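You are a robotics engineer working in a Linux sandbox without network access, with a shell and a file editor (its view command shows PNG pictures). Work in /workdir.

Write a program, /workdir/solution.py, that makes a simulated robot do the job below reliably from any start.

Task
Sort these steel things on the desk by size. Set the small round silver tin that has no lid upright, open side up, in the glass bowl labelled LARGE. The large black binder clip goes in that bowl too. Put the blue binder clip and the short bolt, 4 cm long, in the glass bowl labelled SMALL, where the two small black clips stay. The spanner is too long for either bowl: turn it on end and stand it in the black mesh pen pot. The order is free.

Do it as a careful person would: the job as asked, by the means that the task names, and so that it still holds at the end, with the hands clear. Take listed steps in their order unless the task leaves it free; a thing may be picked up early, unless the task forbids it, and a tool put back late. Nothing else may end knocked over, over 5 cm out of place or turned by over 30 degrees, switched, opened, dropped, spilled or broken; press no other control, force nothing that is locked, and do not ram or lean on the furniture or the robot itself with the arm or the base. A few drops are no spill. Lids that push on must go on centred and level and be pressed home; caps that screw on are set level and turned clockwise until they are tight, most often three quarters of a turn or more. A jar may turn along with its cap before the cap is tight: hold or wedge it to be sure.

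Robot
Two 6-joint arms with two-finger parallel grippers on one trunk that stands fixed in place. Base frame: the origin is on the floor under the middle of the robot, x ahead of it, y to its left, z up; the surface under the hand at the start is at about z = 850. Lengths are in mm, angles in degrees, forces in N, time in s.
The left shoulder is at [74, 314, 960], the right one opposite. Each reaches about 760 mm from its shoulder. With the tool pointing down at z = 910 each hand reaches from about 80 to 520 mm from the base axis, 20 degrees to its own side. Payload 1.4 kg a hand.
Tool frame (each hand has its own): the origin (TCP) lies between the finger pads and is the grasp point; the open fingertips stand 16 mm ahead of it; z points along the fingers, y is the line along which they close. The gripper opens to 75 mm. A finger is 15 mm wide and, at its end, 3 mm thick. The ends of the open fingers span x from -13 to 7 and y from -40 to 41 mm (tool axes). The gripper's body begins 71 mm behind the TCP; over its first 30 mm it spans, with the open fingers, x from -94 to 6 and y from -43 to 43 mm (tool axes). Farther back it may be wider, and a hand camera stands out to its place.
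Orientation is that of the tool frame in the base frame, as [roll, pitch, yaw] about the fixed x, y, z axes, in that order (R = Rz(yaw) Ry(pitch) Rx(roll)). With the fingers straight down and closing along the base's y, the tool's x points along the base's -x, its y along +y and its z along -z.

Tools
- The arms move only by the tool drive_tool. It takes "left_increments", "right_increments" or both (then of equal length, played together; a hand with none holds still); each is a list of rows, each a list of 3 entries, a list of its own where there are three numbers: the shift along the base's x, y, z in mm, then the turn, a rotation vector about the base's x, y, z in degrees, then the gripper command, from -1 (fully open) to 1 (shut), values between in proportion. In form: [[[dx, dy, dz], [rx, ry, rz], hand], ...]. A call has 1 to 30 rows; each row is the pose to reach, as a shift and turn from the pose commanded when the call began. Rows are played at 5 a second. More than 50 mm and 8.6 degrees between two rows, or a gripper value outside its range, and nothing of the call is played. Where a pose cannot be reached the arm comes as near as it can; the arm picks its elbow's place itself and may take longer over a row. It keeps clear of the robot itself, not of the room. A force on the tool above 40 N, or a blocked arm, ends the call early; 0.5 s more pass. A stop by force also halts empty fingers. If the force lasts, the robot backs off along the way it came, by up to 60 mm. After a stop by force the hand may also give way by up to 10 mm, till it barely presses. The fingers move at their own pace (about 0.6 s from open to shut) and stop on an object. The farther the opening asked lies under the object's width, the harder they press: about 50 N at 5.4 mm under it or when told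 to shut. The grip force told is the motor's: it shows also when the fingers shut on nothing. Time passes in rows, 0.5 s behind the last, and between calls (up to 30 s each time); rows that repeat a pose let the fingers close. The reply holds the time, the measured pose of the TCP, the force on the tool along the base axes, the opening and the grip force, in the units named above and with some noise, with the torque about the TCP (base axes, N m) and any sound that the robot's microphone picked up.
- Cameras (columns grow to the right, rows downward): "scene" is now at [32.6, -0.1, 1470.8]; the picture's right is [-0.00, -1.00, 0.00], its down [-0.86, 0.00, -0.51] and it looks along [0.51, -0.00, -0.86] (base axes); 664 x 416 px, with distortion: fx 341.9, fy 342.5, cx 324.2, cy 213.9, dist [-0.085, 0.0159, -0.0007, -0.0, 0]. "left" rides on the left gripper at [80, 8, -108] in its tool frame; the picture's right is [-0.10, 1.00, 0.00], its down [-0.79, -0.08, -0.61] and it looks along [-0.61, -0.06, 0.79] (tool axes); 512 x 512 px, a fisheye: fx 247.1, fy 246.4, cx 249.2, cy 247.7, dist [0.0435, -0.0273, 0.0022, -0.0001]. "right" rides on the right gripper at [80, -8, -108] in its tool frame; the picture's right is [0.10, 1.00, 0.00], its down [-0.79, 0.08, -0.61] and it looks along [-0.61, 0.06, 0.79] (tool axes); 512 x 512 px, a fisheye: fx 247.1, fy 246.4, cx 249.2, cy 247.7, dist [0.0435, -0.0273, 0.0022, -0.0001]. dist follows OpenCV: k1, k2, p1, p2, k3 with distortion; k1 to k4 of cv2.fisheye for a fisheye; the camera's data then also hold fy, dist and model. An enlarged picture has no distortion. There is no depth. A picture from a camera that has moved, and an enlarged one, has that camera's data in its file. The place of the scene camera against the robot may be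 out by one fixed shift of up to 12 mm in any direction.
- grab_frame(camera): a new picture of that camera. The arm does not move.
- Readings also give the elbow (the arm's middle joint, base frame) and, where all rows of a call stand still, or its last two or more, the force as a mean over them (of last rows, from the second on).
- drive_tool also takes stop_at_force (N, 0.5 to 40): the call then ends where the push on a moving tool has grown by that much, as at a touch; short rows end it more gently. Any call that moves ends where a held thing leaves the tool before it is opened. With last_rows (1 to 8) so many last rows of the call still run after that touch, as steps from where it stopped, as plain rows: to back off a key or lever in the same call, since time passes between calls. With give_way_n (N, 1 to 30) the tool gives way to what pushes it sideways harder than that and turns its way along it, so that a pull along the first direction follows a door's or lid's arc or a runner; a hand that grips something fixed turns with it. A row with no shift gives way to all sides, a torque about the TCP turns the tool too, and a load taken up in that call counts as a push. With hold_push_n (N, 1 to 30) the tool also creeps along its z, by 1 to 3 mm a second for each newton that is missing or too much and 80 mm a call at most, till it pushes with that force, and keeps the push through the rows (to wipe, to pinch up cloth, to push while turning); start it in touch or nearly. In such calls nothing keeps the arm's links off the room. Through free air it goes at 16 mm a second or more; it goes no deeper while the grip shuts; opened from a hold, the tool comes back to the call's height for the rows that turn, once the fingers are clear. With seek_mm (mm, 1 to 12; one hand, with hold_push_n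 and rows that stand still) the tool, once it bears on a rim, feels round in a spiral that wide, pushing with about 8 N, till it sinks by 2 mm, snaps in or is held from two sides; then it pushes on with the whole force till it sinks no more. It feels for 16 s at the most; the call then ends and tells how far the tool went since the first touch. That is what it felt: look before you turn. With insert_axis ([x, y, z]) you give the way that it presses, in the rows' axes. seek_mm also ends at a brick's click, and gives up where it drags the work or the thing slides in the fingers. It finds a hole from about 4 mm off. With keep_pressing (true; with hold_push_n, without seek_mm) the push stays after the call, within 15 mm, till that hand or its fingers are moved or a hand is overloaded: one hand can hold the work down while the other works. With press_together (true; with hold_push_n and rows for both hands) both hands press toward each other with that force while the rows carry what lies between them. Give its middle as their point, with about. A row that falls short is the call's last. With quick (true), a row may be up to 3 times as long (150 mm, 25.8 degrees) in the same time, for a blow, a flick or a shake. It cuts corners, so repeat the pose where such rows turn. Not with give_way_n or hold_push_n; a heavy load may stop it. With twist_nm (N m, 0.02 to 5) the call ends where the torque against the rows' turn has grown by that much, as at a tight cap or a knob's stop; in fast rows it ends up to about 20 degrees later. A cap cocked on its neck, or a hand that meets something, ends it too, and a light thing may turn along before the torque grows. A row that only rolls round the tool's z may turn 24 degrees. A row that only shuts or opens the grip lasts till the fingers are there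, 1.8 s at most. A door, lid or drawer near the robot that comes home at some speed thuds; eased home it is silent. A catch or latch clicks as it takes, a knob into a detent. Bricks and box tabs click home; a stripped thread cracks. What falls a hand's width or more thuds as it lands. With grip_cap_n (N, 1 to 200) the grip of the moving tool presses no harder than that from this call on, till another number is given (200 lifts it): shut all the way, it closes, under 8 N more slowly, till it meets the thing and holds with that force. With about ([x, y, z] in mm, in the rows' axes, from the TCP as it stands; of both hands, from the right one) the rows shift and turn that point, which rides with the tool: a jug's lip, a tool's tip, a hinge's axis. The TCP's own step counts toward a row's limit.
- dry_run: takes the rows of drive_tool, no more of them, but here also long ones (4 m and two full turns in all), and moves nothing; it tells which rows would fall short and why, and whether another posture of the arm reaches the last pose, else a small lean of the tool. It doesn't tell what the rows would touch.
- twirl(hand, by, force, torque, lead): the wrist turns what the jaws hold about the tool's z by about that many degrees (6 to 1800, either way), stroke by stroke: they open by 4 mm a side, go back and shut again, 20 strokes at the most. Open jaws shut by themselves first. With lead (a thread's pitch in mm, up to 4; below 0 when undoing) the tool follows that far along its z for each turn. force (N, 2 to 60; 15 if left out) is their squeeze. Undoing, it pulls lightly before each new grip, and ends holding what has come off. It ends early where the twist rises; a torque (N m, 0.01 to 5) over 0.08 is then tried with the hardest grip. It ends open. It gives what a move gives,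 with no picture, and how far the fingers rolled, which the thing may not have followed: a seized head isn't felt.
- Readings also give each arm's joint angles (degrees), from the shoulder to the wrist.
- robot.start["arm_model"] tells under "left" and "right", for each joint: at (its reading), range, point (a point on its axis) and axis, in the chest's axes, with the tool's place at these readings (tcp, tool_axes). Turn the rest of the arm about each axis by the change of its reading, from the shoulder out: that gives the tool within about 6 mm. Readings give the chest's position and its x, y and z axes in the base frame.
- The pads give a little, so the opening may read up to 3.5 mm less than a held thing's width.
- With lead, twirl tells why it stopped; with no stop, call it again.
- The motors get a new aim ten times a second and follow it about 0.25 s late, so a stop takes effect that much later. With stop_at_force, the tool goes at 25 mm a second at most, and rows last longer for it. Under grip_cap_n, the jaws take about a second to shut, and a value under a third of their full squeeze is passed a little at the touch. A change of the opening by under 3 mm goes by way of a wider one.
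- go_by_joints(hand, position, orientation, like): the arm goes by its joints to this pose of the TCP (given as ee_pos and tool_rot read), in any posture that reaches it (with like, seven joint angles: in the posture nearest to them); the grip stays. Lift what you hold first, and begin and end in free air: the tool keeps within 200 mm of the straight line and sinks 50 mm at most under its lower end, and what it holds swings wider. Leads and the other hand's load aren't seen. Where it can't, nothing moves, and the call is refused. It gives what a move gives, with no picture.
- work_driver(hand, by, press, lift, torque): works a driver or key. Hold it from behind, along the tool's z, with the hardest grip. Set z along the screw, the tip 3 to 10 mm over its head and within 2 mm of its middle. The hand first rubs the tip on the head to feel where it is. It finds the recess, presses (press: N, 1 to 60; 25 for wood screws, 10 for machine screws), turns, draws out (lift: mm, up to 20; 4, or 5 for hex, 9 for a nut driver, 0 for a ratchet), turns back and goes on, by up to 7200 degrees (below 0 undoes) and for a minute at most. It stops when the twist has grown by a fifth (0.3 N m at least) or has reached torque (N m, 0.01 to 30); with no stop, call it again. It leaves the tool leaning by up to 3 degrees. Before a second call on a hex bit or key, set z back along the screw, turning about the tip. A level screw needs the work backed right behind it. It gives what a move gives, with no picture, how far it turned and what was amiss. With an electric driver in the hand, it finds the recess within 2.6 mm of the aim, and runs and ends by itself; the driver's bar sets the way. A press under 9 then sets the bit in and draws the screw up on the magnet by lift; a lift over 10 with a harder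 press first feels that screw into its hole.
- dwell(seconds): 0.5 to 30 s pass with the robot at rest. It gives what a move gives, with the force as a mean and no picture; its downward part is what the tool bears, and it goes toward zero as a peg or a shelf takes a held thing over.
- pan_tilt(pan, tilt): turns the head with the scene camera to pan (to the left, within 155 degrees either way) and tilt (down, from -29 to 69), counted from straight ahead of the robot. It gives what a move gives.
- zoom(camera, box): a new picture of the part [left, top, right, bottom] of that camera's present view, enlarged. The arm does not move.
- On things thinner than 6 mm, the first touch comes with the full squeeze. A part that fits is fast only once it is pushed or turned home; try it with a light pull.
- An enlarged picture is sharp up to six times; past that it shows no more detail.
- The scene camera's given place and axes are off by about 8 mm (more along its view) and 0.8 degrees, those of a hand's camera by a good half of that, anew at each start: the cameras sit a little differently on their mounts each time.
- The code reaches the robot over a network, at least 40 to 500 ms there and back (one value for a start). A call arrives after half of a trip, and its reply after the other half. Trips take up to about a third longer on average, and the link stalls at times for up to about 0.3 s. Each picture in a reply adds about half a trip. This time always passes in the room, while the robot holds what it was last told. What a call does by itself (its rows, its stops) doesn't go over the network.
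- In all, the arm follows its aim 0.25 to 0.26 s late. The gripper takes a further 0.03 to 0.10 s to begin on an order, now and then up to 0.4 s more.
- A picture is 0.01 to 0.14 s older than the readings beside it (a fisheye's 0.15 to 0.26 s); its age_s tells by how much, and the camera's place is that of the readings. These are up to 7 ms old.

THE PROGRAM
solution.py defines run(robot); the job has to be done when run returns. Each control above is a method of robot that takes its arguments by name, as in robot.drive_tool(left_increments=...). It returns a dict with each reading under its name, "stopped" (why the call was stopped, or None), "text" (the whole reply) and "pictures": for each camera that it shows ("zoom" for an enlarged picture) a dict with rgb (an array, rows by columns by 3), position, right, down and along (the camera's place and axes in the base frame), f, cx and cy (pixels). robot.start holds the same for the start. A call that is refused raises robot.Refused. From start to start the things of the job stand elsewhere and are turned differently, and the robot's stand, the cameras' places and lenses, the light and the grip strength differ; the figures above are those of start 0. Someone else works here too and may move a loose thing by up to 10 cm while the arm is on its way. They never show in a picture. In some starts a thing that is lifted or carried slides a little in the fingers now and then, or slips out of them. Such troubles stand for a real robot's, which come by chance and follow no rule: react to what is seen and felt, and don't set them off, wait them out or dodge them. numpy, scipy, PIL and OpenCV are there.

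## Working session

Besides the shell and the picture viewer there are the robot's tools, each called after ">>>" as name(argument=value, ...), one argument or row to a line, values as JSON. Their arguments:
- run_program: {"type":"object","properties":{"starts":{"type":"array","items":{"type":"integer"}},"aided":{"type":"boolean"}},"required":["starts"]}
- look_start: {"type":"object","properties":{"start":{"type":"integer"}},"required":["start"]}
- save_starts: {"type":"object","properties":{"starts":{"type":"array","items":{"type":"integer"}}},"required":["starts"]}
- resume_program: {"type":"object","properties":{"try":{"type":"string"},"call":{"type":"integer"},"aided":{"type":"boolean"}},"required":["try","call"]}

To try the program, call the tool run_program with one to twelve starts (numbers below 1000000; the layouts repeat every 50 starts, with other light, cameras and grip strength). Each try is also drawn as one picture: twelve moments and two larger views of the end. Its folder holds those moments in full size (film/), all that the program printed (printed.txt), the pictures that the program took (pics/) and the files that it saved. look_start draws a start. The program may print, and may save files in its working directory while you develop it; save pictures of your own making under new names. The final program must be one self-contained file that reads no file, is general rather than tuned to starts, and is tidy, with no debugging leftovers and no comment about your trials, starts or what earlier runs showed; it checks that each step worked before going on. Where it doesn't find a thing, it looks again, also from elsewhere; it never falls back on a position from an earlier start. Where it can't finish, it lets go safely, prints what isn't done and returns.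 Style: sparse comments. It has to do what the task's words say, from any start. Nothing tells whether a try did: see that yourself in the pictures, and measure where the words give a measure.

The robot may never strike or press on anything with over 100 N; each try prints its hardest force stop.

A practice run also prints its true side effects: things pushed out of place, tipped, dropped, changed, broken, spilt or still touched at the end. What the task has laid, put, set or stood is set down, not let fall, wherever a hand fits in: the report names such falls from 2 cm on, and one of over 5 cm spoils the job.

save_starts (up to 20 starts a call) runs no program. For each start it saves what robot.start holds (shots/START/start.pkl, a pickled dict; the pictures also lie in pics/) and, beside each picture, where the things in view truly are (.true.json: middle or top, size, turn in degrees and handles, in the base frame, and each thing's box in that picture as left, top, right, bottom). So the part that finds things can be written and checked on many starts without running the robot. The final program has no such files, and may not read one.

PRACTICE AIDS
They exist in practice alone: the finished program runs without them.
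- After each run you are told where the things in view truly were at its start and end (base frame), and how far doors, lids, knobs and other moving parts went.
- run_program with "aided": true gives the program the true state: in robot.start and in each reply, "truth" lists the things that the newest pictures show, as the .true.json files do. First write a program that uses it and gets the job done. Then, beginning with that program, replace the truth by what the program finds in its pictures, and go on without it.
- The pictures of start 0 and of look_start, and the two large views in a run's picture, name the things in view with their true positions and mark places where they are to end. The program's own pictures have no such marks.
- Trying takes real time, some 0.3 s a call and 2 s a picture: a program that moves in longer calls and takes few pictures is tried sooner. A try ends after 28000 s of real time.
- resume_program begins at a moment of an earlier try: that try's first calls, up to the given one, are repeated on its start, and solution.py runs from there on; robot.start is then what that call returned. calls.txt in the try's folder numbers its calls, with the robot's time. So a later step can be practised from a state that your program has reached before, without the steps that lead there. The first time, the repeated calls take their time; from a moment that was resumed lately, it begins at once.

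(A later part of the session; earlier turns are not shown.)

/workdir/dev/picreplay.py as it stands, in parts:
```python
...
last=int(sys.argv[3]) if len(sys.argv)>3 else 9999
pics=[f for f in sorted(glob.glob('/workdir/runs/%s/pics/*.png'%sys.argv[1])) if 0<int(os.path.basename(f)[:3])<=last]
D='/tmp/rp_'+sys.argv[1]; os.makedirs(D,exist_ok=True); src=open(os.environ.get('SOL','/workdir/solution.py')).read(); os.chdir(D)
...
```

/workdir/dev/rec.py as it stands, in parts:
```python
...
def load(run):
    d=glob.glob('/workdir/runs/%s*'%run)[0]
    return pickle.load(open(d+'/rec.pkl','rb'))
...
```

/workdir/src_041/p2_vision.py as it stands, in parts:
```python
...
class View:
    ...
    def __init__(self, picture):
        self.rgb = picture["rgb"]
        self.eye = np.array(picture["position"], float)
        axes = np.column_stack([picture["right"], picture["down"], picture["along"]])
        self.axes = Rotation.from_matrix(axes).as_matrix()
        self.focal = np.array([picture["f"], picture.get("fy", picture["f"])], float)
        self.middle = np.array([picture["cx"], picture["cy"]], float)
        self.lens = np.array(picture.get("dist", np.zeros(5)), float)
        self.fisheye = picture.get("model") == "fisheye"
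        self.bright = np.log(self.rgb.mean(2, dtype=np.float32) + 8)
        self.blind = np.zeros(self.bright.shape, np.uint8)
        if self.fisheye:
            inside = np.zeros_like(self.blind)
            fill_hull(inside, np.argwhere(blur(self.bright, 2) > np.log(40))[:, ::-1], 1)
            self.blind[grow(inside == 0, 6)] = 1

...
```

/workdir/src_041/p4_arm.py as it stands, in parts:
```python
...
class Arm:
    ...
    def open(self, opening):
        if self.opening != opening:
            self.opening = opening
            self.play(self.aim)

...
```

View /workdir/v/a1.png

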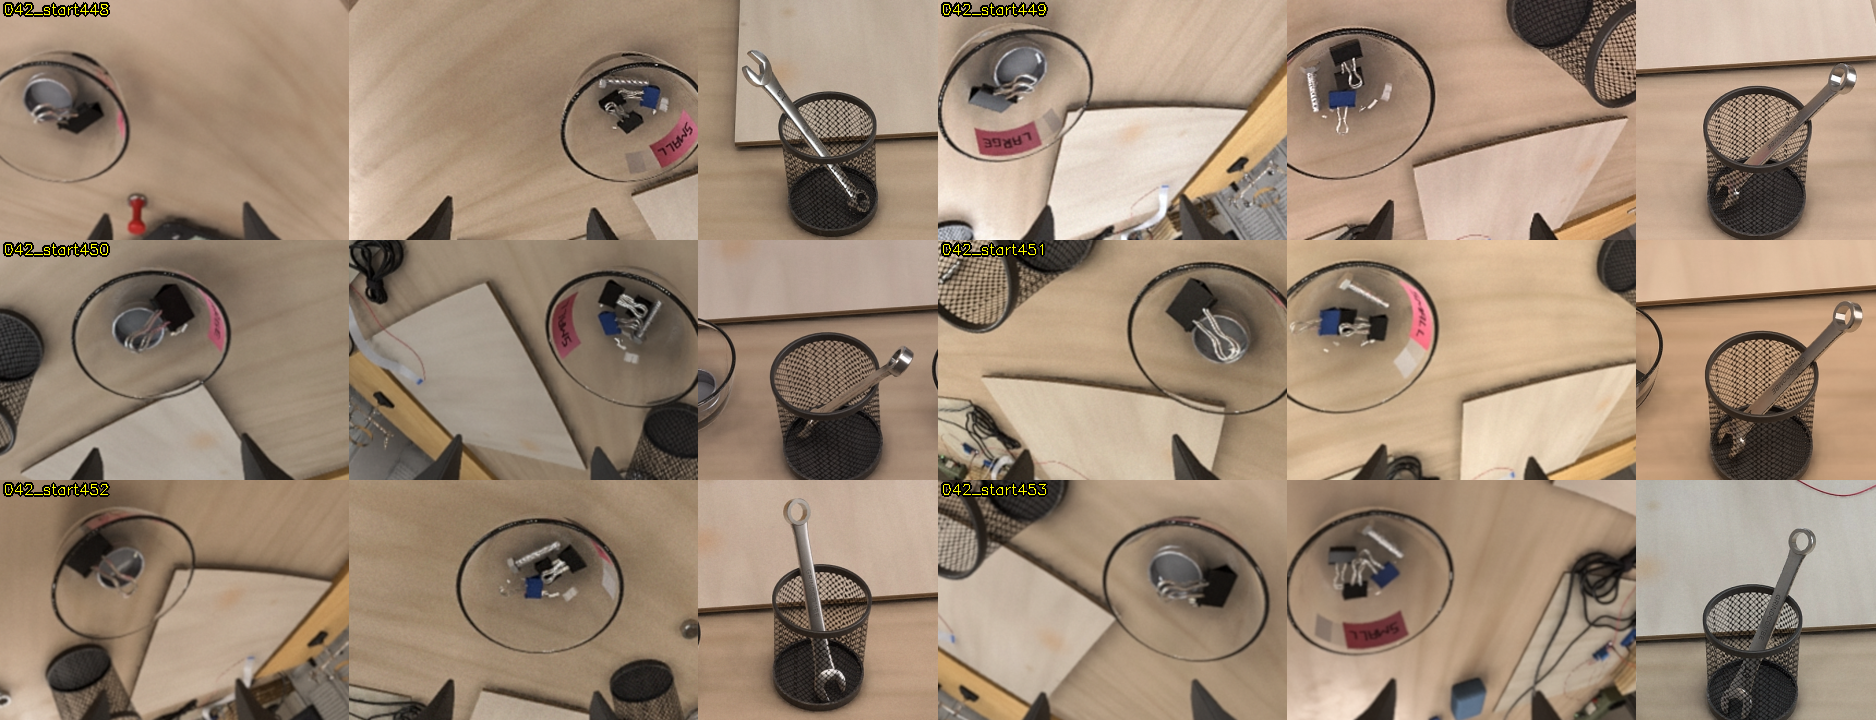

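View /workdir/v/a2.png

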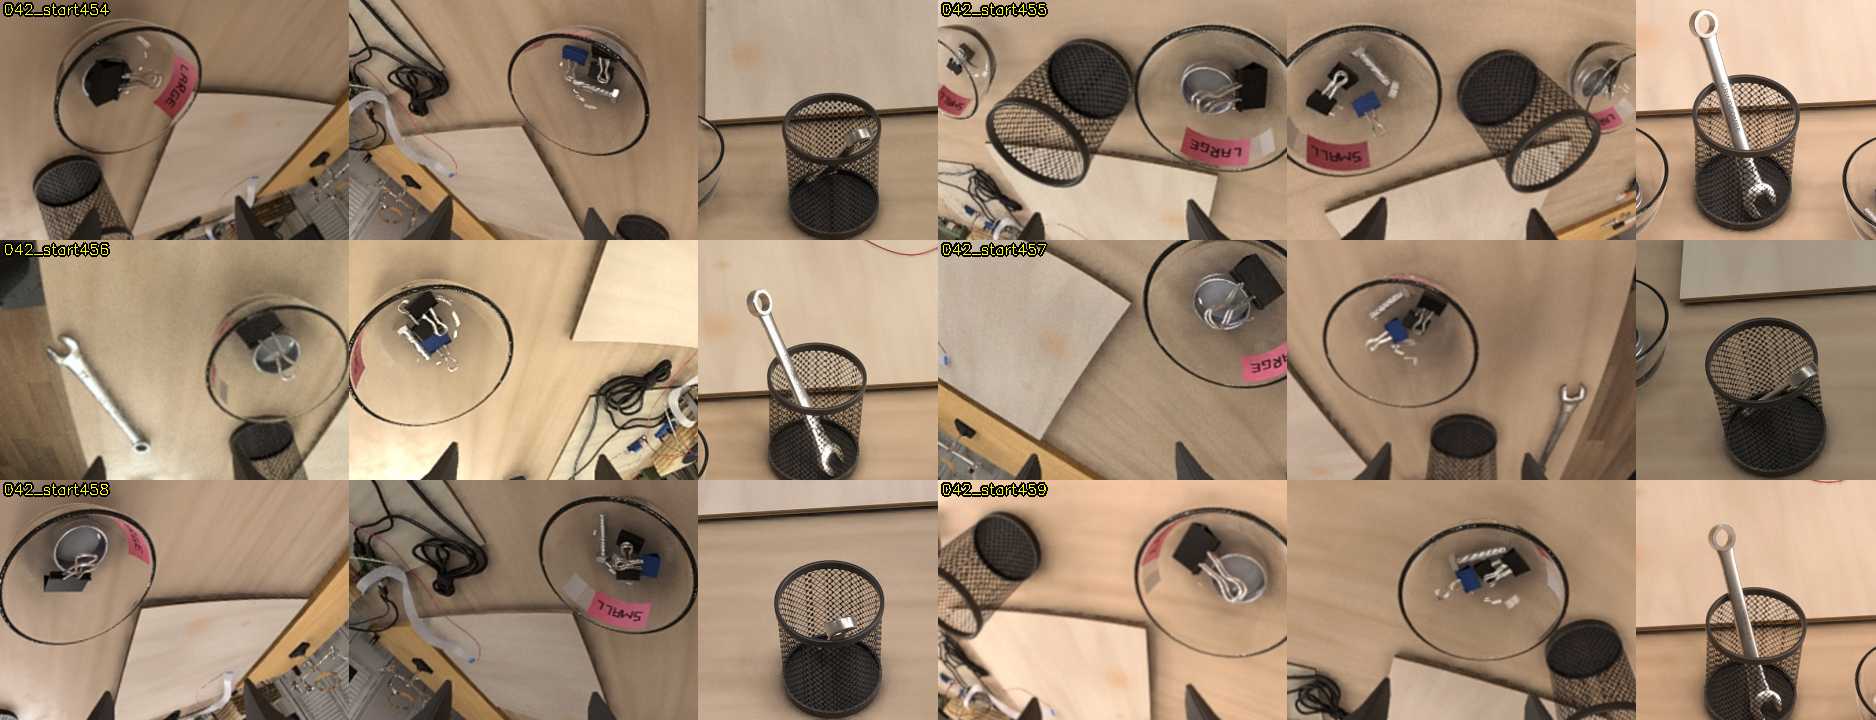

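```bash
cd /workdir; python3 - <<'E'
import glob,os,json,cv2,numpy as np
run='042_start454'
fs=sorted(glob.glob('runs/%s/pics/*.png'%run),key=lambda f:int(os.path.basename(f).split('_')[0]))
kinds=[os.path.basename(f)[:-4].split('_')[1] for f in fs]
sel=[]
for k,f in enumerate(fs):
    if kinds[k]=='left' and kinds[k+1:k+5]==['zoom']*4 and k>5 and json.load(open(f[:-3]+'json'))['position'][2]>1015:
        sel.append(k); print(k,f)
ims=[]
for k in sel[-3:]:
    row=[cv2.resize(cv2.imread(fs[j]),(300,300),interpolation=cv2.INTER_AREA) for j in range(k,k+5)]
    ims.append(np.hstack(row))
cv2.imwrite('v/b.png',np.vstack(ims))
rows=[]
for run in ('042_start451','042_start458','041_start437'):
    ff=sorted(glob.glob('runs/%s/film/*.png'%run))[1:]
    t=[]
    for f in ff[:10]:
        im=cv2.imread(f); h,w=im.shape[:2]
        im=cv2.resize(im[int(h*.15):int(h*.75),int(w*.2):int(w*.8)],(320,200),interpolation=cv2.INTER_AREA)
        for c,th in(((0,0,0),3),((0,255,255),1)): cv2.putText(im,run[-3:]+' '+os.path.basename(f)[3:-4],(3,14),0,0.5,c,th)
        t.append(im)
    rows+= [np.hstack(t[:5]),np.hstack(t[5:])]
cv2.imwrite('v/c.png',np.vstack(rows))
E
```

```text
36 runs/042_start454/pics/134_left.png
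50 runs/042_start454/pics/198_left.png
```

View /workdir/v/b.png

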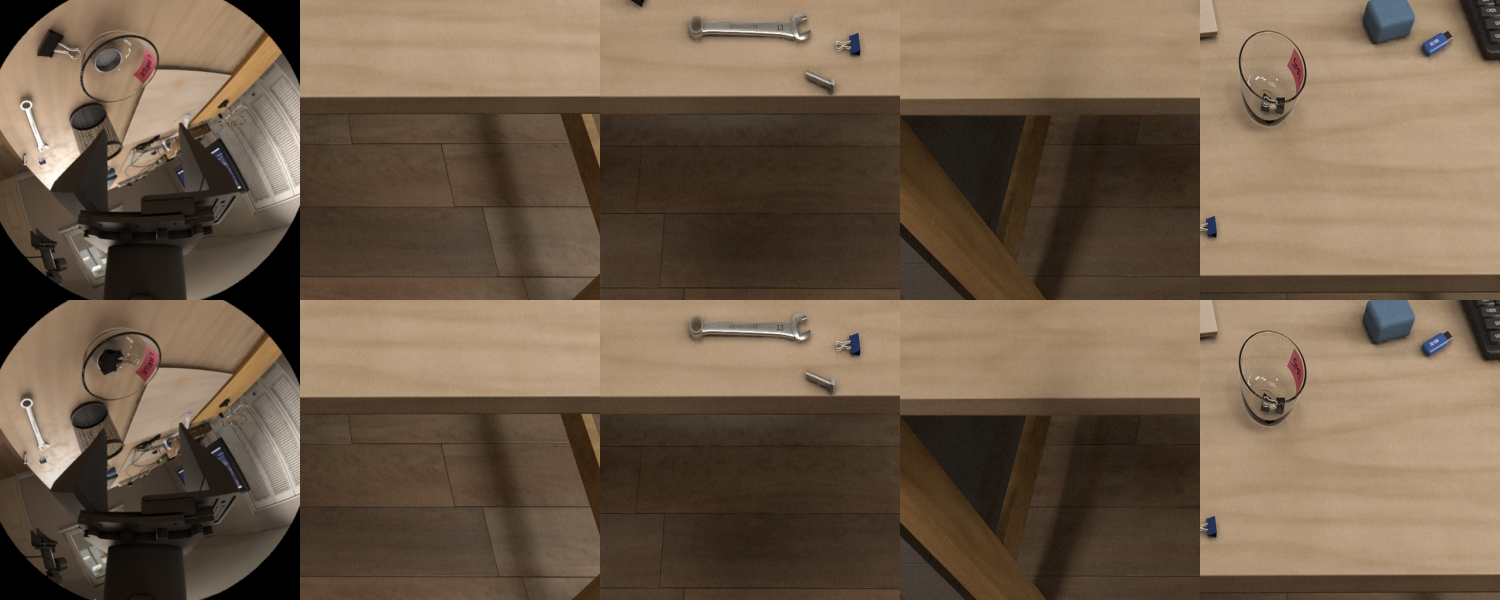

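View /workdir/v/c.png

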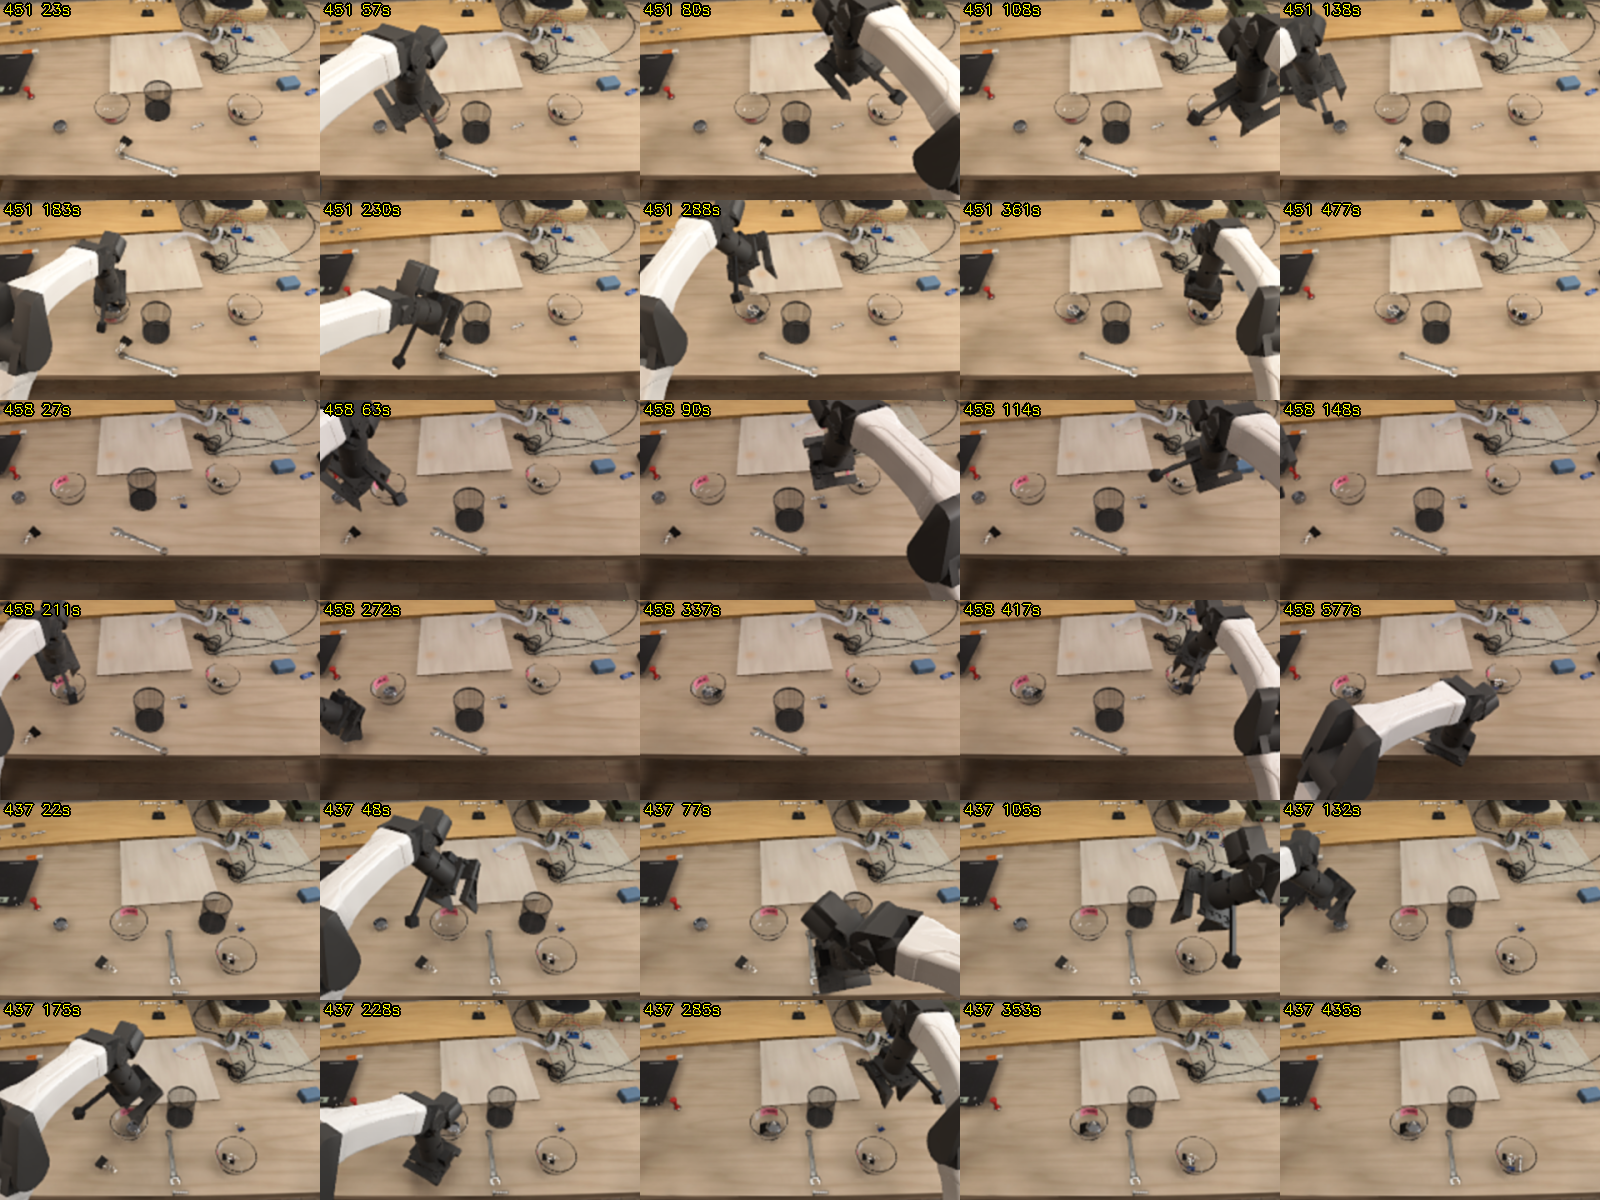

